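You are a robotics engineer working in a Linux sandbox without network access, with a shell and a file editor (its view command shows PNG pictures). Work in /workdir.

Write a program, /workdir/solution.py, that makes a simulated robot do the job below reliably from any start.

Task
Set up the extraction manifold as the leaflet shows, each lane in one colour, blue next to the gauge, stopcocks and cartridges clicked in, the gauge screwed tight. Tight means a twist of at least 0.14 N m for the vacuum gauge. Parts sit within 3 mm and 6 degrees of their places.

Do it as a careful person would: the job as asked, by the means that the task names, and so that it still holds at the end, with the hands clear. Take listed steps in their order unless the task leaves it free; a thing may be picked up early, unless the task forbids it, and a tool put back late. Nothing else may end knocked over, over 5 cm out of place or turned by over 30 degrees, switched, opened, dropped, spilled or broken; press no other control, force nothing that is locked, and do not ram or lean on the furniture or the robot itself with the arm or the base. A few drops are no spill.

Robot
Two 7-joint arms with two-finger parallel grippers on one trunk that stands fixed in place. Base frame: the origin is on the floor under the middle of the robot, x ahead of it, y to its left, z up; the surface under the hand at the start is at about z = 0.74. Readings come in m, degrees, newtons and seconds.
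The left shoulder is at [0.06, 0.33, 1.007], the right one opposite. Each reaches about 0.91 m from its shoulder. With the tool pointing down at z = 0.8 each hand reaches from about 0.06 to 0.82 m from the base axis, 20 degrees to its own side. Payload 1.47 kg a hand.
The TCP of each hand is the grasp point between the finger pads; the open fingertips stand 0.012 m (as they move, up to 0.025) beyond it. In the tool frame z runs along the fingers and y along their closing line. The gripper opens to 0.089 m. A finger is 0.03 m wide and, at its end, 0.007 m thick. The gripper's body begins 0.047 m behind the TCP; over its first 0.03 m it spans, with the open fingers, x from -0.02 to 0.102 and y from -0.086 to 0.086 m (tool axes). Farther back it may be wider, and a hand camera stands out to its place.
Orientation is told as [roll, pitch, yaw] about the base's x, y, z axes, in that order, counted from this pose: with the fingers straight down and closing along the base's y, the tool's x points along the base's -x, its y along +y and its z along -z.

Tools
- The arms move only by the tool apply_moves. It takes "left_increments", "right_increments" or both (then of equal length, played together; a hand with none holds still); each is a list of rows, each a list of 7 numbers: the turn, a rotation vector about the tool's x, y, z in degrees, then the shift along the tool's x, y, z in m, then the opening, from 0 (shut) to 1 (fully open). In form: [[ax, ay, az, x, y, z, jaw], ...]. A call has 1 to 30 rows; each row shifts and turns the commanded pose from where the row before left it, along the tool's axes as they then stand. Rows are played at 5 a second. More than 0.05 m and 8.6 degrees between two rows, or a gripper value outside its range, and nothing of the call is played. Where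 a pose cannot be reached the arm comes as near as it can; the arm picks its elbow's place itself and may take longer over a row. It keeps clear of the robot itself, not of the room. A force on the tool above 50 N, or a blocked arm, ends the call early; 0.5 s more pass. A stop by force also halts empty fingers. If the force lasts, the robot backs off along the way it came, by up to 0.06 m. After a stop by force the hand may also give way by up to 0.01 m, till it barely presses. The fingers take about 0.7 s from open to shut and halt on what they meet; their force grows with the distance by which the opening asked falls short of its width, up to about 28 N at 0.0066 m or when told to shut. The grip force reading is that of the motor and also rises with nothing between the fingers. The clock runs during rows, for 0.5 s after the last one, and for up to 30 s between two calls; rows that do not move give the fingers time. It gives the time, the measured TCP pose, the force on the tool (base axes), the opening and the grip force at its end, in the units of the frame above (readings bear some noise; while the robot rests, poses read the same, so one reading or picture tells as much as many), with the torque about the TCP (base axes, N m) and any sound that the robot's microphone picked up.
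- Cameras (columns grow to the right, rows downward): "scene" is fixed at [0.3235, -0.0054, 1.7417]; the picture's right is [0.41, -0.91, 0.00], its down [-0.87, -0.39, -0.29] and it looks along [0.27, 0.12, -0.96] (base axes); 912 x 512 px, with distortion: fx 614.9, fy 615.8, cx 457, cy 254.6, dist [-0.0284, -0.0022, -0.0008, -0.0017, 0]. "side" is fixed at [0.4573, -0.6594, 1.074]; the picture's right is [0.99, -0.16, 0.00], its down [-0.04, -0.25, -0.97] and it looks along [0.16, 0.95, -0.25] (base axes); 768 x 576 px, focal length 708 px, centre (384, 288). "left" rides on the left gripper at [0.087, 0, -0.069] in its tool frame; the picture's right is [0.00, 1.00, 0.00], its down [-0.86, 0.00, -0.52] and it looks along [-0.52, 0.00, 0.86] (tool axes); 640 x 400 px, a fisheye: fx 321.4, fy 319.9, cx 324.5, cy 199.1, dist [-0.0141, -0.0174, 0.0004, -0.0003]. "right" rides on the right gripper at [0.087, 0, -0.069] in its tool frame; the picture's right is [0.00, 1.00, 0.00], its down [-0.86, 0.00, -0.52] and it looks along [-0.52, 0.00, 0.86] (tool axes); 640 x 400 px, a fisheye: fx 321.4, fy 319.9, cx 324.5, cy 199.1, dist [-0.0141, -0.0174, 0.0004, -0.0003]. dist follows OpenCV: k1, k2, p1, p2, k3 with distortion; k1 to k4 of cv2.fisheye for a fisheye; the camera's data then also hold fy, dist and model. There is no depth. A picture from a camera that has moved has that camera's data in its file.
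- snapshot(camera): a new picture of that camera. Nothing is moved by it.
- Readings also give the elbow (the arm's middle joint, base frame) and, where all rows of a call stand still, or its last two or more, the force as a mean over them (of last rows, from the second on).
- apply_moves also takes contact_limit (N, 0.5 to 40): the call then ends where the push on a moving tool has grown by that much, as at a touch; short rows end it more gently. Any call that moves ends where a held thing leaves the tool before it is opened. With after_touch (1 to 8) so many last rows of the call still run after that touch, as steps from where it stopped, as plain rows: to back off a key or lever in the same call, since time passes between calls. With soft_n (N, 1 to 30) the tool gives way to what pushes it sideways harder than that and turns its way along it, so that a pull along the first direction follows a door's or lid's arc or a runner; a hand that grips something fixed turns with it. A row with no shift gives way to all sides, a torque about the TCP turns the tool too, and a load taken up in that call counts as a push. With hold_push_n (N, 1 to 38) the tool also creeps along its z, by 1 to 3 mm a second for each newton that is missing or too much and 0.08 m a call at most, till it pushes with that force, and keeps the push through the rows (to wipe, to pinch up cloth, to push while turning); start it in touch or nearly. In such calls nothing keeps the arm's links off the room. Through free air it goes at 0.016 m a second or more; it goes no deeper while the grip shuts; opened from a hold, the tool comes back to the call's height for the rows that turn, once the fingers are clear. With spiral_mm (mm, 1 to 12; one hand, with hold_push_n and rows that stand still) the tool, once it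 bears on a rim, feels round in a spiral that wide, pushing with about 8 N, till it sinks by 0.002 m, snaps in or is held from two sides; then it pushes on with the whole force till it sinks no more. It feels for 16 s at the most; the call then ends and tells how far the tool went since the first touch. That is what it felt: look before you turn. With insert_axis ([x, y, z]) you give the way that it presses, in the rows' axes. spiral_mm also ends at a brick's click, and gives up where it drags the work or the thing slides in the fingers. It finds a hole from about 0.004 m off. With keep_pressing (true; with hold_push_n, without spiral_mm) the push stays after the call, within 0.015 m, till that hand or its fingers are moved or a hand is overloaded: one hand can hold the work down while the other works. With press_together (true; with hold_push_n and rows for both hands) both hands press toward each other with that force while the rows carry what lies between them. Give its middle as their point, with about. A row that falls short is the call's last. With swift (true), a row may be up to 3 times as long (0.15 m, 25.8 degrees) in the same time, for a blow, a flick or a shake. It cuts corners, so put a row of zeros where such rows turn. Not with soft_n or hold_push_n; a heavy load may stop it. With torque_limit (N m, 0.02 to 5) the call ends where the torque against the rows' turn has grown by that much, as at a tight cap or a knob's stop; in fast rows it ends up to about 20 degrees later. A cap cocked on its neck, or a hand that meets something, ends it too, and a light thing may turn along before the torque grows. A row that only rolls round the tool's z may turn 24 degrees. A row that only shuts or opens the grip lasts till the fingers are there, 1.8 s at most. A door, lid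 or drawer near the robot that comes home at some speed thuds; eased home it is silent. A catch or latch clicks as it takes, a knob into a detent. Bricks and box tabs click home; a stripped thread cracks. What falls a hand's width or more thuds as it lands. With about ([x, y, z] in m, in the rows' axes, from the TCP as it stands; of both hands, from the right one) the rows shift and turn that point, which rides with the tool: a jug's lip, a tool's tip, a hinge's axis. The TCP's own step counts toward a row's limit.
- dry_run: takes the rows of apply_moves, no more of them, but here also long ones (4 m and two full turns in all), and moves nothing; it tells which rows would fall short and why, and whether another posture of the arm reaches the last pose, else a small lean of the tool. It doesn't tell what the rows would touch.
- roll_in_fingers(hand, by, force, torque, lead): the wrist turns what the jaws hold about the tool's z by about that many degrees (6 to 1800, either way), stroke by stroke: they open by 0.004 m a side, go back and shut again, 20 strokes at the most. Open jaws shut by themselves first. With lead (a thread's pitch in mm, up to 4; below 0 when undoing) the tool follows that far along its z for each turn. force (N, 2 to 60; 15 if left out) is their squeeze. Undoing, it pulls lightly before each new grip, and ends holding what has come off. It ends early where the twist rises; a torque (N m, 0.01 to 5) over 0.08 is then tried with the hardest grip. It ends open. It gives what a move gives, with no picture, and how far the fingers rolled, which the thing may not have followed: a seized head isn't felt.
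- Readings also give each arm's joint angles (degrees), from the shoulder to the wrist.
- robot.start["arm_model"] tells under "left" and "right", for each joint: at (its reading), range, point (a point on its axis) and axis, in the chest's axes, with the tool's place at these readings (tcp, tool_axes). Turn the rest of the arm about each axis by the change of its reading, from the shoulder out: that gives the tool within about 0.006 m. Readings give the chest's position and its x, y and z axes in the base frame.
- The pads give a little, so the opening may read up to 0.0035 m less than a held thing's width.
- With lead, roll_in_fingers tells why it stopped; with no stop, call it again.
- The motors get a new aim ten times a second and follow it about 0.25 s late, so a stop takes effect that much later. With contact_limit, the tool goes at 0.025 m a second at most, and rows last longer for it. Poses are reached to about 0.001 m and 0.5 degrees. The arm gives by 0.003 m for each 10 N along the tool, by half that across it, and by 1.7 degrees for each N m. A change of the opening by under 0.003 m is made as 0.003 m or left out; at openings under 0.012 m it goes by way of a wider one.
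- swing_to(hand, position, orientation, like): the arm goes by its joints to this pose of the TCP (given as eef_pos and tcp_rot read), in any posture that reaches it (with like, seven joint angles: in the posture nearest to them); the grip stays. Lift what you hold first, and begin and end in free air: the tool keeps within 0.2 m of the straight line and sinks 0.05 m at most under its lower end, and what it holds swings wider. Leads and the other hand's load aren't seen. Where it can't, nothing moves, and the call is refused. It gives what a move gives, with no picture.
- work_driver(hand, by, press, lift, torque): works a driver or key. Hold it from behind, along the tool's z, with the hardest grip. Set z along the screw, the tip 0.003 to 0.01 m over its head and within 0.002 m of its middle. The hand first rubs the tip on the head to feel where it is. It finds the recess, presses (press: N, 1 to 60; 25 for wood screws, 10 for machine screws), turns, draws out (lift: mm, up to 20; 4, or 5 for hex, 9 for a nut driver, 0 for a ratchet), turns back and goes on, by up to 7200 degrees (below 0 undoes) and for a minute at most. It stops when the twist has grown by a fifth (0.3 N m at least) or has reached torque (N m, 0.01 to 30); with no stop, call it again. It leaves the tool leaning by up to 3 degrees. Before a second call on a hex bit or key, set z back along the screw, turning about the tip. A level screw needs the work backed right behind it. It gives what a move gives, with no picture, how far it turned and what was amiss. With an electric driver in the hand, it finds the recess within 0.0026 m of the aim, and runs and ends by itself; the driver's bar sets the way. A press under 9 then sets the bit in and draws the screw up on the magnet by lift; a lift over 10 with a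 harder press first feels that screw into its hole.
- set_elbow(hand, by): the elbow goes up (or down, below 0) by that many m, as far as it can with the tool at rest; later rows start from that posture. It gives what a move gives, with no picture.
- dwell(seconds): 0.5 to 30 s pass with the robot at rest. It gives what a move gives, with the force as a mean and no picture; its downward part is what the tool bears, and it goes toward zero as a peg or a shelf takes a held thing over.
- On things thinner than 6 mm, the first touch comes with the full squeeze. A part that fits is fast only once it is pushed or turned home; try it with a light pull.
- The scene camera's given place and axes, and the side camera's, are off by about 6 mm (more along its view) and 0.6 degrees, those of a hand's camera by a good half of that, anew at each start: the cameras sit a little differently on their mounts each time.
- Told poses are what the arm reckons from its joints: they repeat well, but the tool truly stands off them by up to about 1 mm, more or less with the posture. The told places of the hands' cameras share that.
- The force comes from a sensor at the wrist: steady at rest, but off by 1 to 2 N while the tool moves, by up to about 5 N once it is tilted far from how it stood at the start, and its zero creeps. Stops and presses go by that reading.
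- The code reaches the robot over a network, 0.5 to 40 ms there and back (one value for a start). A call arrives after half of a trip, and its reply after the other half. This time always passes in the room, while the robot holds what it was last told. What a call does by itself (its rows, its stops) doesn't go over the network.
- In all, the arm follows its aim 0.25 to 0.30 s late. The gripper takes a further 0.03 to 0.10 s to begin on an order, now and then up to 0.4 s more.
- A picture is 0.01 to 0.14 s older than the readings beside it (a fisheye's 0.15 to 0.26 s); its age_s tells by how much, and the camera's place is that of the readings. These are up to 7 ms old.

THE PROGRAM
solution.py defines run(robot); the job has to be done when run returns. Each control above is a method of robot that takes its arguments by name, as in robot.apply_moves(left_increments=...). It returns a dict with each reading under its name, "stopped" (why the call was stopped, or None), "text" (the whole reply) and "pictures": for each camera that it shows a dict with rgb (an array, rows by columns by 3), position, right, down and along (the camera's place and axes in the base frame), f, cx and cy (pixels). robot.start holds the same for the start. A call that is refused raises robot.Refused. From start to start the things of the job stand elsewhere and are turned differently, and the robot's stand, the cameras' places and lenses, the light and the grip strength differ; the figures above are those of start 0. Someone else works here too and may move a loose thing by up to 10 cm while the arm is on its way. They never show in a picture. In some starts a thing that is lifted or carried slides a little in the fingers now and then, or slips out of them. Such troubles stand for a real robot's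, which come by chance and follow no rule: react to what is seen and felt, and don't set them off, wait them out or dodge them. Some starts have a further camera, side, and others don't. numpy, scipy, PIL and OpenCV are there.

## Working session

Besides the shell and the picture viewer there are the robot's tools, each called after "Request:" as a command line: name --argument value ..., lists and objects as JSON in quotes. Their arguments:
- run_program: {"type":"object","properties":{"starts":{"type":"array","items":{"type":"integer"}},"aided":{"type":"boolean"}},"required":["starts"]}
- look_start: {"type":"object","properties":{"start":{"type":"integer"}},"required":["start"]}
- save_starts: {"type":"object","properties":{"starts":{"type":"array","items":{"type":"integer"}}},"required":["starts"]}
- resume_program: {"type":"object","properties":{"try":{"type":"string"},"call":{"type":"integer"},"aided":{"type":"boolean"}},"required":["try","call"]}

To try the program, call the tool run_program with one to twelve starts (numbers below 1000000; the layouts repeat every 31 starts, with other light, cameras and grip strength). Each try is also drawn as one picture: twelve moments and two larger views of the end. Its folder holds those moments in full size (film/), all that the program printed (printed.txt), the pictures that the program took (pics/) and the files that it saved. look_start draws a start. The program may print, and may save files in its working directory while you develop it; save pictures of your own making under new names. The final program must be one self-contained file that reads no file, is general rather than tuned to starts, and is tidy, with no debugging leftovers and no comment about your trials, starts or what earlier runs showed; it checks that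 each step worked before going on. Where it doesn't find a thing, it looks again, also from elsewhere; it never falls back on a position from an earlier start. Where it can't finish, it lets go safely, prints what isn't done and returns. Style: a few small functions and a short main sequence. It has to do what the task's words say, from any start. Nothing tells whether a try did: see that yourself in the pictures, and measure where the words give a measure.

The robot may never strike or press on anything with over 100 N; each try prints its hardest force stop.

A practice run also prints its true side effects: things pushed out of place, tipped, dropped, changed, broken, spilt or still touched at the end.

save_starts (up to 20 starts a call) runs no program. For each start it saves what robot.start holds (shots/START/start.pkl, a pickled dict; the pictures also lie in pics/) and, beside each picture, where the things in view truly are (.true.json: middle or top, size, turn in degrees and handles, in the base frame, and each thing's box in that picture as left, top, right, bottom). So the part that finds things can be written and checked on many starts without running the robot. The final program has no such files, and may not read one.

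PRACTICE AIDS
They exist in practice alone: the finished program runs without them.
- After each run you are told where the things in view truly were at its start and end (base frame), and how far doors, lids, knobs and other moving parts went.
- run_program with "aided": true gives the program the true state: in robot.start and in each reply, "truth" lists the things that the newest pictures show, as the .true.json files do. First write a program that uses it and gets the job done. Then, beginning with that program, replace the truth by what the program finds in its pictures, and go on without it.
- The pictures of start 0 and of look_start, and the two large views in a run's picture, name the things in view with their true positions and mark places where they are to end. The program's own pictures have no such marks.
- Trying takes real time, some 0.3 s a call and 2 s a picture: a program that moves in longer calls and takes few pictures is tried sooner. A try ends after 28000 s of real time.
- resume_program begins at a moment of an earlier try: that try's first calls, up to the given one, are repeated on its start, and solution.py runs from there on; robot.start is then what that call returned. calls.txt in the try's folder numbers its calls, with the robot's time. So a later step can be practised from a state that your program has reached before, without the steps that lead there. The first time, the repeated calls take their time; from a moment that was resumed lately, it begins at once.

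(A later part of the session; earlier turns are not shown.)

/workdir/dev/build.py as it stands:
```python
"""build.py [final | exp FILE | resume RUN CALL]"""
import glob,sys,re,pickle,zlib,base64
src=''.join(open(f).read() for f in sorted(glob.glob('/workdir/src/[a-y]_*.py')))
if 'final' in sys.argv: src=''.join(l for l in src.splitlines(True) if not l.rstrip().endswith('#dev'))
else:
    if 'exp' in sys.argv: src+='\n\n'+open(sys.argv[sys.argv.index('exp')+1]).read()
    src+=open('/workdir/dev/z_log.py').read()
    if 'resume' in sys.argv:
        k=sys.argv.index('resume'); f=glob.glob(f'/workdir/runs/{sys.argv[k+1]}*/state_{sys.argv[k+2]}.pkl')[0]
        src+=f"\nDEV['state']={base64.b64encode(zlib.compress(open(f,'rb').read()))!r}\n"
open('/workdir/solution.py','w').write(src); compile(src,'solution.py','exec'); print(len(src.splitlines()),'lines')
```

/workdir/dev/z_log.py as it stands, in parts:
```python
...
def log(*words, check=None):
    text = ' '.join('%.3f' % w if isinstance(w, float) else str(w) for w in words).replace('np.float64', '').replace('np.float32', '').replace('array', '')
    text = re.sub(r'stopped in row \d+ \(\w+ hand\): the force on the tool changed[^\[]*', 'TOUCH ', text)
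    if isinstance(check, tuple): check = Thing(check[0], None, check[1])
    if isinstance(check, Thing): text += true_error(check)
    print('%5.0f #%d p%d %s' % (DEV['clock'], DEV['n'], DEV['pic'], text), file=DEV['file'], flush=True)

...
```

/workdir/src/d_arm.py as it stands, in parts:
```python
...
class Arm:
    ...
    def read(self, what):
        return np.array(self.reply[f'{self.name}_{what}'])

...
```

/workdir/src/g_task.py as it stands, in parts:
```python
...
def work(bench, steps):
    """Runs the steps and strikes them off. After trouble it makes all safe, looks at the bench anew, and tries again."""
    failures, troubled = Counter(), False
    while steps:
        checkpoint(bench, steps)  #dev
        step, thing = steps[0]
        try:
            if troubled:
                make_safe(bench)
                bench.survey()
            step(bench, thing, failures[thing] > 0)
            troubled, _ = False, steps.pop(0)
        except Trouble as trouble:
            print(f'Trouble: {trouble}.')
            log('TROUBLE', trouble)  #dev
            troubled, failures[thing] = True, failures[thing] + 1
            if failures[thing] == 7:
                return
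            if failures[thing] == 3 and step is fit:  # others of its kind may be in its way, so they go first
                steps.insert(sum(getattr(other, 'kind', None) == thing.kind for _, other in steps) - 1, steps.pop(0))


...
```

```bash
cd /workdir; cat src/d_arm.py src/e_plan.py
```

```text
# ---------------------------------------------------------------- the arms

OPEN, RELEASE = 0.089, 0.007  # the widest opening; how far the fingers open to let go
DOWN = turn('y', 180)
LINKS = [(0, 0, 0), (0, 0, 0), (0.0525, 0, 0.293), (-0.0775, 0, 0.3426), (0, 0, 0), (-0.076, 0, 0.097), (0, 0, 0.1497)]
CAMERA = pose([0.087, 0, -0.069], np.array([[0, 1, 0], [-0.8557, 0, -0.5175], [-0.5175, 0, 0.8557]]).T)
FINGER = [((-15, 15), (0, 7), (-12, 0)), ((-15, 15), (0, 12.5), (-38, -12)), ((-10, 10), (0, 20), (-46, -38)),
          ((-7, 7), (0, 31), (-52, -46)), ((-7, 7), (0, 41), (-58, -52)), ((-7, 7), (0, 50), (-72, -58))]
PALM = [((-21, 30), (-54, 54), (-77, -46)), ((-41, 41), (-55, 55), (-120, -77)), ((-61, -33), (-30, 30), (-124, -77)),
        ((30, 115), (-17, 17), (-104, -55)), ((-48, 48), (-48, 48), (-260, -120))]


def shoulder(side):
    return np.array([0.06, 0.33 * side, 1.007])


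def fingertip(gap):
    """How far the fingertips stand beyond the TCP at an opening."""
    return np.interp(gap, [0, 0.013, 0.027, 0.044, 0.067, 0.089], [0.0247, 0.0254, 0.0256, 0.024, 0.020, 0.0128])


def shell(xs, ys, zs, spacing):
    """Points all over the faces of a box given in mm."""
    ticks = [np.linspace(a, b, int(abs(b - a) / spacing) + 2) for a, b in (xs, ys, zs)]
    points = np.stack(np.meshgrid(*ticks), -1).reshape(-1, 3)
    return MM * points[np.any((points == points.min(0)) | (points == points.max(0)), axis=1)]


def outline(thing):
    """Points all over a thing, in its own frame."""
    return np.vstack([shell(*np.array([points.min(0), points.max(0)]).T / MM, 10) for _, points in thing.solids])


@functools.cache
def hand_points(gap):
    finger = np.vstack([shell(*part, 7) for part in FINGER]) + [0, gap / 2, fingertip(gap)]
    return np.vstack([finger, finger * [1, -1, 1], *(shell(*part, 16) for part in PALM)])


def forward(side, joints):
    """The tool's pose for each row of joint angles."""
    R, p = np.eye(3), shoulder(side)
    for axis, angle, link in zip('zyzyzyz', joints.T, LINKS):
        R = R @ rotation(axis, -side * angle if axis == 'z' else angle)
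        p = p + R @ link
    return pose(p, R * [-1, -1, 1])


def zyz(R):
    return np.degrees([np.arctan2(R[:, 1, 2], R[:, 0, 2]), np.arccos(np.clip(R[:, 2, 2], -1, 1)),
                       np.arctan2(R[:, 2, 1], -R[:, 2, 0])])


def inverse(side, tools, flare):
    """Joint angles for tool poses, with the elbow swung out by so many degrees, and the strain of each posture."""
    z = tools[:, :3, 2]
    wrist = target = tools[:, :3, 3] - 0.2467 * z - shoulder(side)
    for _ in range(12):
        d = norm(wrist, axis=-1)
        bend = np.arccos(np.clip((d * d - 0.2977 ** 2 - 0.3513 ** 2) / (2 * 0.2977 * 0.3513), -1, 1))
        lean = np.arccos(wrist[:, 2] / d) - np.arctan2(0.3513 * np.sin(bend), 0.2977 + 0.3513 * np.cos(bend))
        upper = (Rotation.from_rotvec(-side * flare * wrist / d[:, None], degrees=True).as_matrix()
                 @ rotation('z', bearing(wrist)) @ rotation('y', np.degrees(lean) - 10.16))
        fore = upper @ rotation('y', np.degrees(bend) + 22.91)
        offset = fore[:, :, 2] - z * np.sum(fore[:, :, 2] * z, -1, keepdims=True)
        miss = target - 0.076 * offset / (norm(offset, axis=-1, keepdims=True) + 1e-9) - wrist
        wrist = wrist + 0.7 * miss
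    q = np.stack([*zyz(upper), np.degrees(bend) + 22.91, *zyz(fore.transpose(0, 2, 1) @ tools[:, :3, :3] * [-1, -1, 1])], -1)
    q[:, :3] = np.where(np.abs(q[:, 2:3]) > 90, wrap(q[:, :3] * [1, -1, 1] + [180, 0, 180]), q[:, :3])
    q[:, ::2] *= -side
    room = (apart(wrist + shoulder(side), shoulder(-side)) - 0.245) / (3 * MM)  # from the other arm
    spare = np.min([q[:, 3] - 38, 165 - q[:, 3], q[:, 5] - 14, 150 - q[:, 5], 168 - np.abs(q[:, ::2]).max(-1), room], 0)
    strain = flare / 15 + np.abs(q[:, 2]) / 60 + np.maximum(15 - spare, 0) / 5
    return q, np.where((spare > 0) & (norm(miss, axis=-1) < 2 * MM), strain, np.inf)


def posture(side, tools):
    """The easiest joint angles for each tool pose, and their strain; that is infinite for a pose out of reach."""
    joints, strains = zip(*(inverse(side, tools, flare) for flare in (0, 30, 60)))
    pick = np.argmin(strains, 0), np.arange(len(tools))
    return np.array(joints)[pick], np.array(strains)[pick]


class Arm:
    def __init__(self, robot, name):
        self.robot, self.name, self.side = robot, name, 1 if name == 'left' else -1
        self.reply, self.mount, self.gap = robot.start, CAMERA, OPEN
        self.load = None  # the thing held, with its pose in the tool's frame
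        self.taken = None  # the plan by which it was gripped
        self.heard = ''
        self.slips = []  # the places where it lost a load
        self.missed = []  # the tool poses of grips that got nothing
        self.shunned = []  # the joint angles of postures that led to trouble

    def read(self, what):
        return np.array(self.reply[f'{self.name}_{what}'])

    @property
    def tool(self):
        roll, pitch, yaw = self.read('tcp_rot')
        return pose(self.read('eef_pos')) @ turn('z', yaw) @ turn('y', pitch) @ turn('x', roll) @ DOWN

    @property
    def points(self):
        """Points all over the hand and what it holds, in the tool's frame."""
        hand = hand_points(round(max(self.gap, float(self.read('grip_width'))), 3))
        return np.vstack([hand, carry(self.load.pose, outline(self.load))]) if self.load else hand

    def call(self, control, **arguments):
        """Runs one of the robot's controls. Returns why it stopped early, if it did."""
        try:
            self.reply = getattr(self.robot, control)(**arguments)
        except self.robot.Refused as refusal:
            raise Trouble(f'the {self.name} arm refused a move: {refusal}') from None
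        self.heard += ''.join(line for line in self.reply['text'].splitlines() if 'heard' in line)
        if self.load and self.gap == 0 and (self.read('grip_width') < 0.004 or 'left the tool' in str(self.reply['stopped'])):
            lost, self.load = self.load, None
            self.slips.append(self.tool[:3, 3])
            raise Trouble(f'{lost} slipped out of the fingers')
        return self.reply['stopped']

    def play(self, rows, **options):
        rows = [[*map(float, row), min(float(self.gap) / OPEN, 1)] for row in rows]
        for first in range(0, len(rows), 30):
            if stopped := self.call('apply_moves', **{f'{self.name}_increments': rows[first:first + 30]}, **options):
                return stopped

    def rest(self, rows=2, **options):
        return self.play(np.zeros((rows, 6)), **options)

    def grip(self, gap):
        self.gap = gap
        self.rest(3)
        return float(self.read('grip_width'))

    def move(self, goal, step=0.02, **options):
        """Moves the tool in a straight line."""
        way = inv(self.tool) @ goal
        swing = Rotation.from_matrix(way[:3, :3]).as_rotvec(degrees=True)
        count = int(max(norm(way[:3, 3]) / step, norm(swing) / 8)) + 1
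        slides = Rotation.from_rotvec(-np.outer(np.arange(count), swing) / count, degrees=True).apply(way[:3, 3] / count)
        return self.play([[*swing / count, *slide] for slide in slides] + [np.zeros(6)], **options)

    def swing(self, joints, goal):
        """Goes to a pose by the joints."""
        R = goal[:3, :3] @ DOWN[:3, :3]
        yaw = bearing(R[:, 0]) if abs(R[2, 0]) < 0.9999 else bearing(R[:, 1]) - 90
        R = rotation('z', -yaw) @ R
        angles = np.degrees([np.arctan2(-R[1, 2], R[1, 1]), np.arctan2(-R[2, 0], R[0, 0])]).tolist() + [float(wrap(yaw))]
        if stopped := self.call('swing_to', hand=self.name, position=goal[:3, 3].tolist(), orientation=angles, like=joints.tolist()):
            raise Trouble(f'the {self.name} arm was stopped on its way: {stopped}')

    def look(self):
        self.rest()
        return View(self.robot.snapshot(camera=self.name)['pictures'][self.name], self.tool @ self.mount)


# ---------------------------------------------------------------- planning

Plan = namedtuple('Plan', 'tool width gap cost')  # where the hand grips, what width it meets, how wide it opens
REGRASP = 25  # the cost of putting a part down to grip it anew


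class Relief:
    """The heights of all that stands on the bench."""
    CELL, SIZE = 1.5 * MM, (600, 860)

    def __init__(self, backdrop, things):
        heights = np.zeros_like(backdrop)
        solids = [points for thing in things for _, points in moved(thing.pose, thing.solids)]
        for points in sorted(solids, key=lambda points: points[:, 2].max()):
            hull = cv2.convexHull(np.int32((points[:, :2] - CORNER) / self.CELL * 16))
            cv2.fillConvexPoly(heights, hull, points[:, 2].max(), cv2.LINE_8, 4)
        self.grown = {0: np.maximum(heights, backdrop)}

    def above(self, points, margin=0):
        """How far points lie over the relief, once that is widened by a margin (mm)."""
        if margin not in self.grown:
            disc = cv2.getStructuringElement(cv2.MORPH_ELLIPSE, (2 * round(margin * MM / self.CELL) + 1,) * 2)
            self.grown[margin] = cv2.dilate(self.grown[0], disc)
        col, row = (np.clip((points[..., k] - CORNER[k]) / self.CELL + 0.5, 0, self.SIZE[k] - 1).astype(int) for k in (0, 1))
        return points[..., 2] - self.grown[margin][row, col]

    def clearance(self, poses, points, margin):
        """For each pose, the least height over the relief of the points that ride with it."""
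        batches = np.array_split(poses, len(poses) // 200 + 1)
        return np.hstack([self.above(points @ T[:, :3, :3].transpose(0, 2, 1) + T[:, None, :3, 3], margin).min(1) for T in batches])

    def lifted(self, tools, points, least=0.0):
        """The tool poses, raised until the points are well clear, also of any small part that was overlooked."""
        lowest = (tools[:, 2, :3] @ points.T).min(1) + tools[:, 2, 3]
        return shift(z=np.maximum(0.02 - self.clearance(tools, points, 12), TABLE + 0.08 - lowest).clip(least) / MM) @ tools

    def hides(self, point, tools):
        """Whether something stands between a point and the hand's camera."""
        eyes = (tools @ CAMERA)[:, None, :3, 3]
        return self.above(point + np.linspace(0.05, 0.6, 20)[:, None] * (eyes - point)).min(1) < 0


def aimed(point, heading, tilt=0):
    """A tool at a point, fingers down, its camera toward the heading; a tilt raises the camera's side."""
    return pose(point) @ turn('z', np.add(heading, 180)) @ DOWN @ turn('y', tilt)


def grid(*axes):
    return [a.ravel() for a in np.meshgrid(*axes)]


def effort(arm, tools, gaps, relief):
    """How awkward it is to come down to each tool pose; infinite if out of reach, or if the hand would touch."""
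    cost, gaps = np.full(len(tools), np.inf), np.broadcast_to(np.round(gaps, 3), len(tools))
    level = np.abs(tools[:, 2, 1]) < 0.1
    if level.any():
        cost[level] = (posture(arm.side, tools[level])[1] + posture(arm.side, shift(z=90) @ tools[level])[1]) / 2
    for gap in set(gaps[np.isfinite(cost)]):
        for margin, penalty in ((1.5, np.inf), (3, 2), (6, 1)):
            these = np.isfinite(cost) & (gaps == gap)
            cost[these] += np.where(relief.clearance(tools[these], hand_points(gap), margin) < MM, penalty, 0)
    return cost


def detour(arm, tools, then=None):
    """A cost for the way that the joints have to go, and for postures like those that led to trouble."""
    joints = posture(arm.side, tools)[0]
    cost = np.abs(joints - (arm.read('joint angles') if then is None else then)).max(-1) / 90
    return cost + sum(6 * (np.abs(joints - shunned).max(-1) < 30) for shunned in arm.shunned)


def legs(side, start, end):
    """The stops into which a swing by the joints is cut so that each leg keeps near its straight line."""
    way = forward(side, np.linspace(start, end, 21))[:, :3, 3]
    if norm(way - np.linspace(way[0], way[-1], 21), axis=-1).max() < 0.12 and way[:, 2].min() > way[[0, -1], 2].min() - 0.03:
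        return [end]
    return legs(side, start, (start + end) / 2) + legs(side, (start + end) / 2, end)


def travel(arm, goal, relief):
    """Swings the arm to a pose in free air, by a way that clears the relief."""
    start, ((end,), (strain,)) = arm.read('joint angles'), posture(arm.side, goal[None])
    if np.isinf(strain):
        raise Trouble(f'a place is out of the {arm.name} arm\'s reach')
    for lift, lead in itertools.product((0, 3, 6, 10, 15, 22, 30), (0.5, 0.2, 0)):
        stops = [start + share * (end - start) - [0, lift, 0, 0, 0, 0, 0] for share in sorted({lead, 1 - lead}) if lift]
        pairs = list(itertools.pairwise([start, *stops, end]))
        way = forward(arm.side, np.vstack([np.linspace(a, b, 40) for a, b in pairs]))
        clearance = relief.clearance(way, arm.points, 8)
        if clearance.min() > min(0.012, clearance[0] - MM):
            *stops, _ = [stop for a, b in pairs for stop in legs(arm.side, a, b)]
            arm.shunned.append(end)
            for stop in stops:
                arm.swing(stop, forward(arm.side, stop[None])[0])
            arm.swing(end, goal)
            return arm.shunned.pop()
    arm.shunned.append(end)
    raise Trouble(f'the {arm.name} arm finds no free way')


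def rise(arm, relief):
    """Draws the hand straight up until it and its load are clear."""
    arm.move(relief.lifted(arm.tool[None], arm.points, 0.02)[0], step=0.015)


def hold_point(thing):
    """The point of a thing that the pads centre on, and how far they reach below it."""
    kind = KINDS[thing.kind]
    if thing.lying:
        return thing.at(kind.waist), (kind.width / 2 - 2 * (thing.middle[2] > TRAY_TOP)) * MM
    return thing.at(kind.top - 8), 8 * MM


def grasps(thing, exact):
    """Ways to grip a thing from above; the exact ones leave no doubt about how it then sits in the fingers."""
    point, below = hold_point(thing)
    gripped = thing.solids[-1:] if thing.kind in ('rack', 'lid') else thing.solids
    body = np.vstack([points for _, points in moved(thing.pose, gripped)])
    along = bearing(thing.pose[:3, 2]) if thing.lying else bearing(thing.pose[:3, 0]) + (thing.twist or 0)
    for angle, tilt, slide in itertools.product(range(0, 360, 15), (-15, *range(-30, 61, 10)), (0, -5, 5, -10, 10)):
        skew = abs(wrap(2 * angle)) / 2
        cost, true = abs(tilt) / 10 + abs(slide) / 4, True
        if thing.lying:
            true = skew == 0 and abs(tilt) <= {'stopcock': 0, 'cartridge': 20, 'tube': 60}[thing.kind] and not slide
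            cost += 4 if skew == 90 else skew / 10 + 10 * (skew > 45) + 3 * (thing.kind == 'stopcock' and tilt != 0)
        elif thing.kind == 'stopcock':
            true, cost = skew <= 15, cost + (0 if skew <= 15 else skew / 10)
        elif thing.kind in ('rack', 'lid'):
            cost += (90 - skew) / 15 + 3 * abs(slide)
        elif thing.kind == 'gauge':
            true = not (tilt or slide)
        across = turn('z', along + angle)[:3, 1]
        span = (body - point) @ across
        sin, cos = np.sin(np.radians(abs(tilt))), np.cos(np.radians(tilt))
        x = slide * MM - np.sign(tilt) * max(0.015 - below / (2 * sin + 1e-9), 0)
        depth = (below - (0.015 + np.sign(tilt) * x) * sin) / cos
        if abs(x) < 0.012 and depth > 0 and (true or not exact) and np.isfinite(cost):
            width = KINDS[thing.kind].width * MM if thing.lying and 0 < skew < 90 else np.ptp(span)  # the grip turns it straight
            middle = point + across * (span.min() + span.max()) / 2
            tool = aimed(middle, along + angle, tilt) @ pose([-x, 0, depth - fingertip(width)])
            yield Plan(tool, width, min(np.ptp(span) + 0.012, OPEN), cost)
            yield Plan(tool, width, min(np.ptp(span) + 0.006, OPEN), cost + 1.5)


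def choose_grasp(arm, thing, goals, relief, exact):
    """The easiest grasp with which the arm can also put the thing at one of its goals."""
    tools, widths, gaps, costs = map(np.array, zip(*grasps(thing, exact)))
    costs += effort(arm, tools, gaps, relief) + detour(arm, tools) + 3 * relief.hides(thing.middle, shift(z=70) @ tools)
    for tool in arm.missed:
        costs += 15 * (apart(tools[:, :3, 3], tool[:3, 3]) < 6 * MM) * (np.abs(tools[:, :3, 1] @ tool[:3, 1]) > 0.98)
    plan = Plan(None, None, None, np.inf)
    for k in np.argsort(costs)[:120]:
        if costs[k] >= plan.cost:
            break
        closing = np.arange(widths[k], gaps[k], 0.008).round(3)
        if all(relief.clearance(tools[k:k + 1], hand_points(gap), 0) > 0 for gap in closing):
            total = costs[k] + placing(arm, inv(tools[k]) @ thing.pose, widths[k], goals, relief)[1]
            plan = min(plan, Plan(tools[k], widths[k], gaps[k], total), key=lambda option: option.cost)
    return plan


def placing(arm, held, width, goals, relief):
    """The easiest tool pose with which a held thing is at one of its goals (poses and costs), and its cost."""
    poses, costs = goals
    tools = poses @ inv(held)
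    costs = costs + effort(arm, tools, width + RELEASE, relief) + detour(arm, tools) / 2
    return tools[np.argmin(costs)], costs.min()


def free_spot(relief, arms, near, radius):
    """A free place on the bench, with room for the hand, in easy reach of the arms, above all of the first."""
    x, y = grid(np.arange(0.34, 0.75, 0.015), np.arange(-0.45, 0.58, 0.015))
    spots = np.stack([x, y, np.full_like(x, TABLE)], -1)
    cost = apart(spots, near)
    for weight, height, reach in ((10, 0, radius), (1, 55, 115)):
        disc = np.vstack([rod(None, height, height, r)[1][:24] for r in np.arange(reach, 0, -12)])
        cost += weight * (relief.clearance(pose(spots), disc, 9) < 0)
    for weight, arm in zip((3, 1.5), arms):
        cost += weight * np.maximum(np.abs(apart(spots, shoulder(arm.side)) - 0.53) - 0.1, 0)
    return spots[np.argmin(cost)]
```

```bash
cd /workdir; cat src/f_bench.py; cat dev/z_log.py; cat dev/x_gauge.py
```

```text
# ---------------------------------------------------------------- what is known of the bench

def seat(kind, colour=None):
    """Where a thing belongs, in the tank's frame."""
    return shift(137 if kind == 'gauge' else LANES.get(colour, 0), 0, KINDS[kind].seat)


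def seated(kind, colour=None):
    return moved(seat(kind, colour), shape(kind, colour))


def lanes_of(kind):
    return [(ring if kind == 'rack' else port)(colour) for colour in LANES]


class Bench:
    def __init__(self, robot):
        self.robot, self.left, self.right = robot, Arm(robot, 'left'), Arm(robot, 'right')
        self.tank = self.tray = self.scene = None
        self.loose, self.fitted = [], []  # the poses of fitted things are in the tank's frame
        self.backdrop = np.full(Relief.SIZE[::-1], TABLE - 0.004, np.float32)
        self.scene_error, self.tray_drawn = np.zeros(3), np.zeros(3)
        self.fumbled = None  # the name of the thing that the last grip did not get

    def has(self, kind, colour=None):
        return any((thing.kind, thing.colour) == (kind, colour) for thing in self.fitted)

    def known(self, kind, colour=None):
        return max((t for t in self.loose if (t.kind, t.colour) == (kind, colour)), key=lambda t: t.score, default=None)

    def manifold(self):
        return [self.tank] + [replace(t, pose=self.tank.pose @ t.pose) for t in self.fitted] if self.tank else []

    def supports(self):
        return [self.tray] + [t for t in self.manifold() if t.kind == 'lid']

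    def relief(self, without=()):
        things = [t for t in (self.tray, *self.loose) if t and t not in without]
        return Relief(self.backdrop, things + ([] if self.tank in without else self.manifold()))

    def stack(self, colour):
        """The solids that show in one lane of the manifold, in the tank's frame."""
        base, kinds = ('lid', PARTS[1:]) if self.has('lid') else ('rack', PARTS[:1])
        solids = moved(seat(base), (port if base == 'lid' else ring)(colour))
        return solids + [solid for kind in kinds if self.has(kind, colour) for solid in seated(kind, colour)]

    def marks(self, kind):
        """The marks by which the seat for a kind of thing is measured."""
        if not self.has('rack'):
            return [[foot] for foot in FEET] + [BRASS]
        if kind in PARTS:
            return [self.stack(colour) for colour in LANES if not self.has(kind, colour)]
        return [self.stack(colour) for colour in LANES] + [BRASS] * 2

    def hands(self, first):
        """The arms whose cameras have been measured, the given one first."""
        return sorted((arm for arm in (self.left, self.right) if arm.mount is not CAMERA), key=lambda arm: arm is not first)

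    def park(self, arm):
        goal = aimed([0.33, 0.66 * arm.side, 1.0], 0)
        if apart(arm.tool[:3, 3], goal[:3, 3]) > 0.02:
            travel(arm, goal, self.relief())

    def use(self, arm):
        self.park(self.right if arm is self.left else self.left)
        return arm

    def survey(self):
        """Parks the arms and finds everything anew, roughly, in the scene picture."""
        self.park(self.left)
        self.park(self.right)
        picture = self.robot.snapshot(camera='scene')['pictures']['scene']
        axes = np.array([picture['right'], picture['down'], picture['along']]).T
        view = self.scene = View(picture, pose(picture['position'] - self.scene_error, axes))
        tank, tray = self.spot(view, 'tank'), find_tray(view, 2 * MM)
        if min(tank.score, tray.score) < 0.25:
            raise Trouble('the tank or the tray is not to be seen')
        self.tank, self.tray, self.loose = Thing('tank', None, tank.pose), Thing('tray', None, tray.pose), []
        for kind in ('rack', 'lid', 'gauge'):
            if not self.has(kind) and kind not in [arm.load.kind for arm in (self.left, self.right) if arm.load]:
                found = self.spot(view, kind)
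                self.loose += [Thing(kind, None, found.pose, found.score)] * int(found.score > 0.4)
        self.backdrop = find_backdrop(view, [self.tray, *self.loose, *self.manifold()])
        self.observe(view, self.tray.middle, 0.36, 1.2 * MM)
        log('survey', *[f'{t}@{t.middle.round(3)}' for t in self.loose], f'tank {tank.score:.2f} tray {tray.score:.2f}', check=self.tank)  #dev

    def spot(self, view, kind, step=1.5 * MM):
        """Finds one of the large things in the scene picture."""
        if kind == 'gauge':
            for level, reach in ((TRAY_TOP, 0.13), (TABLE, 0.25)):
                found = match(view, shape(kind), pose([*self.tray.pose[:2, 3], level]), reach, step)
                found = match(view, shape(kind), found.pose, 3 * MM, step)
                if found.score > 0.4 and abs(level_under(found.pose[:3, 3], [self.tray]) - level) < MM:
                    break
            return found
        if kind != 'tank':
            return find_by_lanes(view, shape(kind), step)
        if not self.has('rack'):
            return find_by_brass(view, BRASS + FEET, step)
        plate = seated('lid' if self.has('lid') else 'rack')[1]
        solids = [plate, *sum(map(self.stack, LANES), []), *(seated('gauge') if self.has('gauge') else BRASS)]
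        return best([find_by_lanes(view, solids, step), swivel(view, solids, self.tank.pose, 3, step)]
                    + [find_by_brass(view, solids, step) for _ in range(not self.has('lid'))])

    def observe(self, view, centre, radius, step=0.7 * MM):
        """Updates the tray and the small parts near a place from a picture. Returns the parts seen."""
        tray = swivel(view, self.tray.solids, self.tray.pose, 2, 1.5 * MM)
        if tray.score > 0.35:
            self.tray.pose = tray.pose
        for thing in self.manifold() + [t for t in self.loose if t.kind not in PARTS]:
            for colour in LANES:
                view.erase(colour, [solid for solid in moved(thing.pose, thing.solids) if solid[0] == colour])
        largest = 6000 if level_under(centre, self.supports()) > 0.8 else 1700  # on the lid a part is close to the camera
        backdrop, centre = Relief(self.backdrop, []), view.onto(centre, TRAY_TOP + 0.01)

        def spots(colour):
            return [p for p in view.spots(colour, centre[2], most=largest) if apart(p, centre) < radius and backdrop.above(p) > -0.03]

        wanted = {colour: [kind for kind in PARTS if not self.has(kind, colour)] for colour in LANES}
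        seen = find_parts(view, wanted, spots, self.supports(), step)
        for part in seen:
            part.score *= 1 if step < MM else 0.5
        self.loose = [old for old in self.loose if not any(same_patch(view, old, new) for new in seen)] + seen
        return seen

    def look_at(self, arm, point, ahead=0, height=90, headings=np.arange(0, 360, 15), costs=0, then=None):
        """Takes a picture with the point so many mm ahead of the tool toward the camera, and below it."""
        relief = self.relief()
        heading, tilt = grid(headings, [-20, -10, 0, 10, 20, 30, 40])
        tools = relief.lifted(aimed(point, heading, tilt) @ shift(-ahead, 0, -height), arm.points)
        cost = posture(arm.side, tools)[1] + detour(arm, tools, then) + np.abs(tilt) / 7 + np.resize(costs, len(tools))
        cost += 20 * norm(tools[:, :3, 3] - point, axis=-1) + 4 * relief.hides(point + [0, 0, 0.01], tools)
        travel(arm, tools[np.argmin(cost)], relief)
        return arm.look()

    def calibrate(self, arm, T):
        """Measures how the hand's camera sits, from three sides of the rack. Returns the rack's pose."""
        centre = carry(T, [0, 0, 0.04])
        outward = bearing(centre - shoulder(arm.side))
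        views = [self.look_at(arm, centre, 0, 115, outward + angle + np.array([-15, 0, 15])) for angle in (-100, 0, 100)]
        mount = np.eye(4)
        for reach in (0.025, 0.005):
            seen = [s for view in views for s in sightings(View(view.picture, view.camera @ mount), lanes_of('rack'), T, reach)]
            T, change, agreeing = adjust(seen, T, 0.2 * MM, 1)
            mount = mount @ change
            log('calibrate', arm.name, agreeing, len(seen), mount[:3, 3] / MM, Rotation.from_matrix(mount[:3, :3]).as_rotvec(degrees=True), check=('rack', T))  #dev
        if agreeing < max(8, len(seen) - 1):
            raise Trouble(f'the {arm.name} camera does not see the rack clearly')
        arm.mount = arm.mount @ mount
        return T

    def measure(self, arm, kind=None, then=None):
        """Measures where the manifold stands, by the marks for a kind of thing. Returns the picture."""
        marks = self.marks(kind)
        for _ in range(3):
            T = self.tank.pose
            middle = np.mean([points.mean(0) for mark in marks for _, points in mark], 0)
            point = carry(T, [middle[0] / 2, 0, 0.12 if self.has('lid') else 0.06])
            angles = np.array([-120, -105, -90, -75, -60, 60, 75, 90, 105, 120])
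            view = self.look_at(arm, point, 50, 70, bearing(T[:3, 0]) + angles, np.abs(np.abs(angles) - 90) / 10, then)
            seen = sightings(view, marks, T, 0.02)
            T, _, agreeing = adjust(seen, T)
            log('measure', kind, agreeing, len(seen), len(marks), (inv(self.tank.pose) @ T)[:3, 3] / MM, check=('tank', T))  #dev
            if agreeing > min(len(marks) / 2, 2):
                self.tank.pose = flat(*T[:2, 3], TABLE, bearing(T[:3, 0]))
                return view
            self.survey()
        raise Trouble('the manifold is not to be seen clearly')

    def inspect(self, arm, thing, facing=(-90, 90)):
        """Looks at a thing's seat from a side, and notes whether it is there. Returns the picture and its pose, if so."""
        place = replace(thing, pose=seat(thing.kind, thing.colour))
        self.fitted = [t for t in self.fitted if (t.kind, t.colour) != (thing.kind, thing.colour)]
        bare = self.stack(thing.colour) if thing.colour else []
        self.fitted.append(place)
        angle, side = grid(np.arange(-30, 31, 15), facing)
        top = carry(self.tank.pose, place.at(KINDS[thing.kind].top - 12))
        view = self.look_at(arm, top, 0, 65, bearing(self.tank.pose[:3, 0]) + side + angle, np.abs(angle) / 15)
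        paint = shaded if thing.kind == 'stopcock' else list
        there, empty = (match(view, paint(solids), self.tank.pose, 0.012, 0.6 * MM) if solids else Match(0, None, 0)
                        for solids in (bare + seated(thing.kind, thing.colour), bare))
        log('inspect', thing, there.score, there.weight, empty.score, empty.weight, (there.pose - self.tank.pose)[:3, 3] / MM, check=replace(place, pose=there.pose @ place.pose))  #dev
        if there.score > (0.25 if bare else 0.3) and there.weight > 0.87 * empty.weight:
            self.tank.pose = there.pose
            return view
        self.fitted.pop()

    def sweep(self, arm):
        """Looks over the tray from both its ends, and at each part seen only roughly."""
        for end in (-1, 1):
            point = carry(self.tray.pose, [0.05 * end, 0, 0.04])
            self.observe(self.look_at(arm, point, -10, 150), point, 0.17)
        for part in [t for t in self.loose if t.kind in PARTS and t.score < 0.45]:
            if part in self.loose and self.known(part.kind, part.colour).score < 0.45:
                self.loose.remove(part)
                self.observe(self.look_at(arm, part.middle), part.middle, 0.06)

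    def search(self, arm, kind, colour):
        """Looks for a small part from close by: wherever its colour shows and all over the bench, likely places first."""
        leads = [t.middle for t in self.loose if t.colour == colour] + self.scene.spots(colour, TRAY_TOP, 8)
        self.loose = [t for t in self.loose if (t.kind, t.colour) != (kind, colour)]
        x, y = grid(np.arange(0.37, 0.9, 0.14), np.arange(-0.5, 0.6, 0.14))
        places = np.array([*leads, *np.stack([x, y, 0 * x + TRAY_TOP], -1)])
        far = apart(places[:, None], [self.tray.middle, *self.left.slips, *self.right.slips]).min(1)
        for point in places[np.argsort(far + 0.2 * (np.arange(len(places)) >= len(leads)))]:
            point[2] = max(point[2], level_under(point, self.supports()))
            hands = [hand for hand in self.hands(arm) if apart(point, shoulder(hand.side)) < 0.8]
            if hands and point[0] > 0.22 and self.scene.shows(point) and Relief(self.backdrop, []).above(point) > 0:
                seen = self.observe(self.look_at(self.use(hands[0]), point, -10, 130), point, 0.14)
                log('search', point, *[f'{t} {t.score:.2f}' for t in seen if t.colour == colour], check=self.known(kind, colour))  #dev
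                if self.known(kind, colour) and self.known(kind, colour).score > 0.6:
                    return

    def find(self, arm, kind, colour):
        """Where a loose thing is. If that isn't known, it is looked for."""
        if not self.known(kind, colour):
            self.survey()
            if kind in PARTS:
                self.search(arm, kind, colour)
        if not self.known(kind, colour):
            raise Trouble(f'{Thing(kind, colour)} is not to be found')
        return self.known(kind, colour)

    def confirm(self, view, thing):
        """The thing as a close picture shows it, or None if it isn't there."""
        self.loose.remove(thing)
        if thing.kind in PARTS:
            seen = [t for t in self.observe(view, thing.middle, 0.07) if (t.kind, t.colour) == (thing.kind, thing.colour)]
            return max(seen, key=lambda t: t.score, default=None)
        if thing.kind == 'gauge':
            score, T, _ = match(view, thing.solids, match(view, thing.solids, thing.pose, 0.03, MM).pose, 2 * MM, 0.4 * MM)
        else:
            marks = lanes_of(thing.kind)
            T, _, agreeing = adjust(sightings(view, marks, thing.pose, 0.025), thing.pose)
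            score, T = (agreeing > 2) * 1.0, flat(*T[:2, 3], TABLE, bearing(T[:3, 0]))
        if score > 0.5:
            self.loose.append(replace(thing, pose=T, score=score))
            return self.loose[-1]


def same_patch(view, old, new):
    """Whether two sightings of one colour lie at the same spot of a picture."""
    return old.colour == new.colour and apart(view.onto(old.middle, new.middle[2]), new.middle) < 0.014


# ---- development wrapper
import sys, pickle, time, traceback, os, re
np.set_printoptions(precision=3, suppress=True, linewidth=200)
NAMES = {'tube': 'collection tube', 'rack': 'tube rack', 'lid': 'manifold lid', 'tank': 'manifold tank', 'gauge': 'vacuum gauge'}
MID = {'tube': 34, 'stopcock': 8.5, 'cartridge': 29, 'rack': 38, 'lid': 28, 'gauge': 18, 'tank': 55}
DEV = {'file': None, 'robot': None, 'clock': 0, 'truth': {}, 'n': 0, 'tape': [], 'bench': None, 'pic': 0}

def true_error(thing):
    t = DEV['truth'].get(((thing.colour + ' ') if thing.colour else '') + NAMES.get(thing.kind, thing.kind))
    if not t: return ''
    c = carry(thing.pose, [0.024 * (thing.kind == 'tank'), 0, MID[thing.kind] * MM])
    yaw = wrap(bearing(thing.pose[:3, 0]) + (thing.twist or 0) - t['yaw'] + 90 * (thing.kind == 'stopcock'))
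    if thing.kind == 'stopcock' and thing.twist is not None: c = carry(thing.pose @ turn('z', thing.twist), [0.00335, 0, 0.0085])
    show = thing.kind in ('rack', 'lid', 'tank') or thing.kind == 'stopcock' and not thing.lying
    return ' [err %s%s%s]' % (((c - t['centre']) / MM).round(1), ' yaw %.1f' % yaw * show, ' tilt %s' % t['tilt'] * (t['tilt'] not in (0, 90)))

def log(*words, check=None):
    text = ' '.join('%.3f' % w if isinstance(w, float) else str(w) for w in words).replace('np.float64', '').replace('np.float32', '').replace('array', '')
    text = re.sub(r'stopped in row \d+ \(\w+ hand\): the force on the tool changed[^\[]*', 'TOUCH ', text)
    if isinstance(check, tuple): check = Thing(check[0], None, check[1])
    if isinstance(check, Thing): text += true_error(check)
    print('%5.0f #%d p%d %s' % (DEV['clock'], DEV['n'], DEV['pic'], text), file=DEV['file'], flush=True)

class Taped:
    def __init__(self, robot): self._r, self.start, self.Refused = robot, robot.start, robot.Refused
    def __getattr__(self, name):
        def call(**kw):
            DEV['n'] += 1
            if DEV.get('drops') and name == 'swing_to' and (reply := drop_test(self._r, kw)): DEV['tape'].append((name, kw, reply)); return reply
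            try: reply = getattr(self._r, name)(**kw)
            except self.Refused as e:
                DEV['tape'].append((name, kw, str(e))); log('REFUSED', name, e); raise
            DEV['tape'].append((name, kw, reply)); DEV['clock'] = reply.get('clock', DEV['clock'])
            if name == 'snapshot': DEV['pic'] += 1
            if reply.get('truth'): DEV['truth'].update({t['name']: t for t in reply['truth']})
            if 'hold_push_n' in kw or name == 'roll_in_fingers' or reply.get('stopped') and 'contact_limit' not in kw:
                log('   text:', [l for l in reply['text'].split('\n') if not l.startswith(('left', 'right', 'chest', 'clock'))])
            return reply
        return call

def drop_test(robot, kw):
    arm = getattr(DEV['bench'], kw['hand'])
    key = arm.load and (arm.load.kind, arm.load.colour)
    if key not in DEV['drops'] or 'insert' not in [f.name for f in traceback.extract_stack()]: return
    skip, share = DEV['drops'][key]
    if skip > 0: DEV['drops'][key] = skip - 1, share; return
    del DEV['drops'][key]
    q = arm.read('joint angles'); q = q + share * (np.array(kw['like']) - q)
    spare = Arm(robot, arm.name); spare.swing(q, forward(arm.side, q[None])[0])
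    way = (np.array(kw['position']) - spare.tool[:3, 3]) * [1, 1, 0]; d = (spare.tool[:3, :3].T @ (way / norm(way) * (0.03 if arm.load.kind in PARTS else 0.005))).tolist()
    robot.apply_moves(**{arm.name + '_increments': [[0, 0, 0, *d, jaw] for jaw in (0.6 if arm.load.kind == 'gauge' else 0.4,) * 3]}); spare.grip(0); spare.rest(5)
    log('TEST DROP', arm.load, spare.tool[:3, 3]); return spare.reply

def checkpoint(bench, steps):
    DEV['bench'] = bench
    if DEV.get('state'):
        import zlib, base64
        s = pickle.loads(zlib.decompress(base64.b64decode(DEV.pop('state'))))
        bench.tank, bench.tray = Thing('tank', None, s['tank']), Thing('tray', None, s['tray'])
        bench.loose, bench.fitted = [Thing(**t) for t in s['loose']], [Thing(**{**t, 'pose': seat(t['kind'], t['colour']), 'twist': HANDLES if t['kind'] == 'stopcock' else None}) for t in s['fitted']]
        bench.scene_error, bench.backdrop = s['err'], s['backdrop']
        (bench.left.mount, bench.right.mount), (bench.left.gap, bench.right.gap) = s['mounts'], s['gaps']
        del steps[:len(steps) - s.get('left', 8)]; DEV['n'] = s.get('n', 189); DEV['resumed'] = s
    elif bench.tank and type(bench.robot._r).__name__ != 'Tape':
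        b = bench
        pickle.dump(dict(tank=b.tank.pose, tray=b.tray.pose, loose=[vars(t) for t in b.loose], fitted=[vars(t) for t in b.fitted], err=b.scene_error,
                         mounts=(b.left.mount, b.right.mount), gaps=(b.left.gap, b.right.gap), backdrop=b.backdrop, left=len(steps), n=DEV['n']), open(f"state_{DEV['n']}.pkl", 'wb'))
    log('=====', steps[0][1])
    if len(steps) <= DEV.get('stop', 0): raise SystemError('dev stop')

main_run = run
def run(robot):
    DEV['file'] = open('log.txt', 'w'); t0 = time.process_time()
    try: main_run(Taped(robot))
    except Exception:
        log('CRASH', ' | '.join(f'{f.name}:{f.lineno}' for f in traceback.extract_tb(sys.exc_info()[2])), repr(sys.exc_info()[1])); print('CRASH', repr(sys.exc_info()[1])[:200])
    finally:
        log('END cpu', time.process_time() - t0)
        if type(robot).__name__ != 'Tape': pickle.dump((dict(robot.start), DEV['tape']), open('tape.pkl', 'wb')); pickle.dump(DEV.get('resumed'), open('resumed.pkl', 'wb'))
def run(robot):
    bench = Bench(robot); DEV['bench'] = bench; rng = np.random.default_rng(int(abs(robot.start['left_eef_pos'][0]) * 1e4))
    get_bearings(bench, None, False)
    arm = bench.use(bench.right); bench.calibrate(arm, bench.known('rack').pose); bench.sweep(arm)
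    checkpoint(bench, job())
    arm = pick(bench, arm, 'gauge', None)
    d = np.array([-0.1, 0.15, 0]); d /= norm(d)
    arm.move(pose(d * rng.uniform(0, 0.08) + [0, 0, rng.uniform(0, 0.05)]) @ arm.tool)
    v = (arm.tool[:3, :3].T @ d * rng.uniform(0.005, 0.04)).tolist()
    robot.apply_moves(**{arm.name + '_increments': [[0, 0, 0, *v, 0.6]] * 3}); arm.load = None; arm.gap = 0.05; arm.rest(6)
    bench.park(arm); robot.snapshot(camera='scene'); g = DEV['truth']['vacuum gauge']; print(g['centre'], g['yaw'], g['tilt'])
    for h in (0, 120, 240): bench.look_at(arm, np.array(g['centre']), headings=h + np.array([-30, 0, 30]))
    bench.park(arm)
```

```bash
cd /workdir; cat dev/ed.py; cat dev/x_drop.py; cat dev/lg.sh; python3 - <<'E'
import re
p='/workdir/src/g_task.py'; s=open(p).read()
s=s.replace("""        except Trouble as trouble:
            print(f'Trouble: {trouble}.')
            log('TROUBLE', trouble)  #dev
""","""        except Exception as trouble:
            print(f'Trouble: {trouble}.')
            log('TROUBLE', trouble, '' if isinstance(trouble, Trouble) else 'CRASH ' + traceback.format_exc())  #dev
""")
s=s.replace("""    except Trouble as trouble:
        print(f'The arms stay""","""    except Exception as trouble:
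        print(f'The arms stay""")
open(p,'w').write(s)
E
python3 dev/build.py; df -h /workdir | tail -1; du -sh runs
```

```text
import glob
def rep(old,new,count=1):
    hits=[f for f in glob.glob('/workdir/src/*.py')+['/workdir/dev/z_log.py'] if old in open(f).read()]
    assert len(hits)==1,(len(hits),old[:80])
    s=open(hits[0]).read(); assert s.count(old)==count,(s.count(old),old[:80])
    open(hits[0],'w').write(s.replace(old,new))
def redef(head,new):
    """replaces the function/method that starts with the line `head`"""
    hits=[f for f in glob.glob('/workdir/src/*.py') if '\n'+head in open(f).read()]
    assert len(hits)==1,(len(hits),head)
    L=open(hits[0]).read().split('\n'); i=[k for k,l in enumerate(L) if l.startswith(head)]; assert len(i)==1,head
    i=i[0]; ind=len(head)-len(head.lstrip()); j=i+1
    while j<len(L) and (not L[j].strip() or len(L[j])-len(L[j].lstrip())>ind): j+=1
    while not L[j-1].strip(): j-=1
    if not new:
        while j<len(L) and not L[j].strip(): j+=1
    open(hits[0],'w').write('\n'.join(L[:i]+(new.strip('\n').split('\n') if new else [])+L[j:]))
def drop_plan(robot):
    rng = np.random.default_rng(int(abs(robot.start['left_eef_pos'][0]) * 1e4))
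    DEV['drops'] = {(kind, colour): (0, rng.uniform(0.1, 0.7)) for kind, n in (('tube', 2), ('stopcock', 3), ('cartridge', 3)) for colour in rng.permutation(list(LANES))[:n]}
    DEV['drops'].update({(kind, None): (0, rng.uniform(0.1, 0.3)) for kind in ('rack', 'lid')})
job_run = run
def run(robot):
    drop_plan(robot)
    job_run(robot)
#!/bin/bash
# lg.sh RUN [from-regex] [n] [width]
f=$(ls /workdir/runs/$1*/log.txt | head -1)
awk -v pat="${2:-.}" 'go || $0 ~ pat {go=1; print}' $f | grep -v "survey\|descended" | sed -E 's/([0-9]\.[0-9]{3})[0-9]+/\1/g; s/(-?[1-9][0-9]*\.[0-9])[0-9]+/\1/g; s/ +/ /g; s/ None//g; s/\[ /[/g; s/ \]/]/g; s/stopped in row.*measured one/SANK/; s/the //g; s/np.int64//' | cut -c1-${4:-150} | head -${3:-80}
1664 lines
/dev/vda        252G   11G   71G  14% /
8.3G	runs
```

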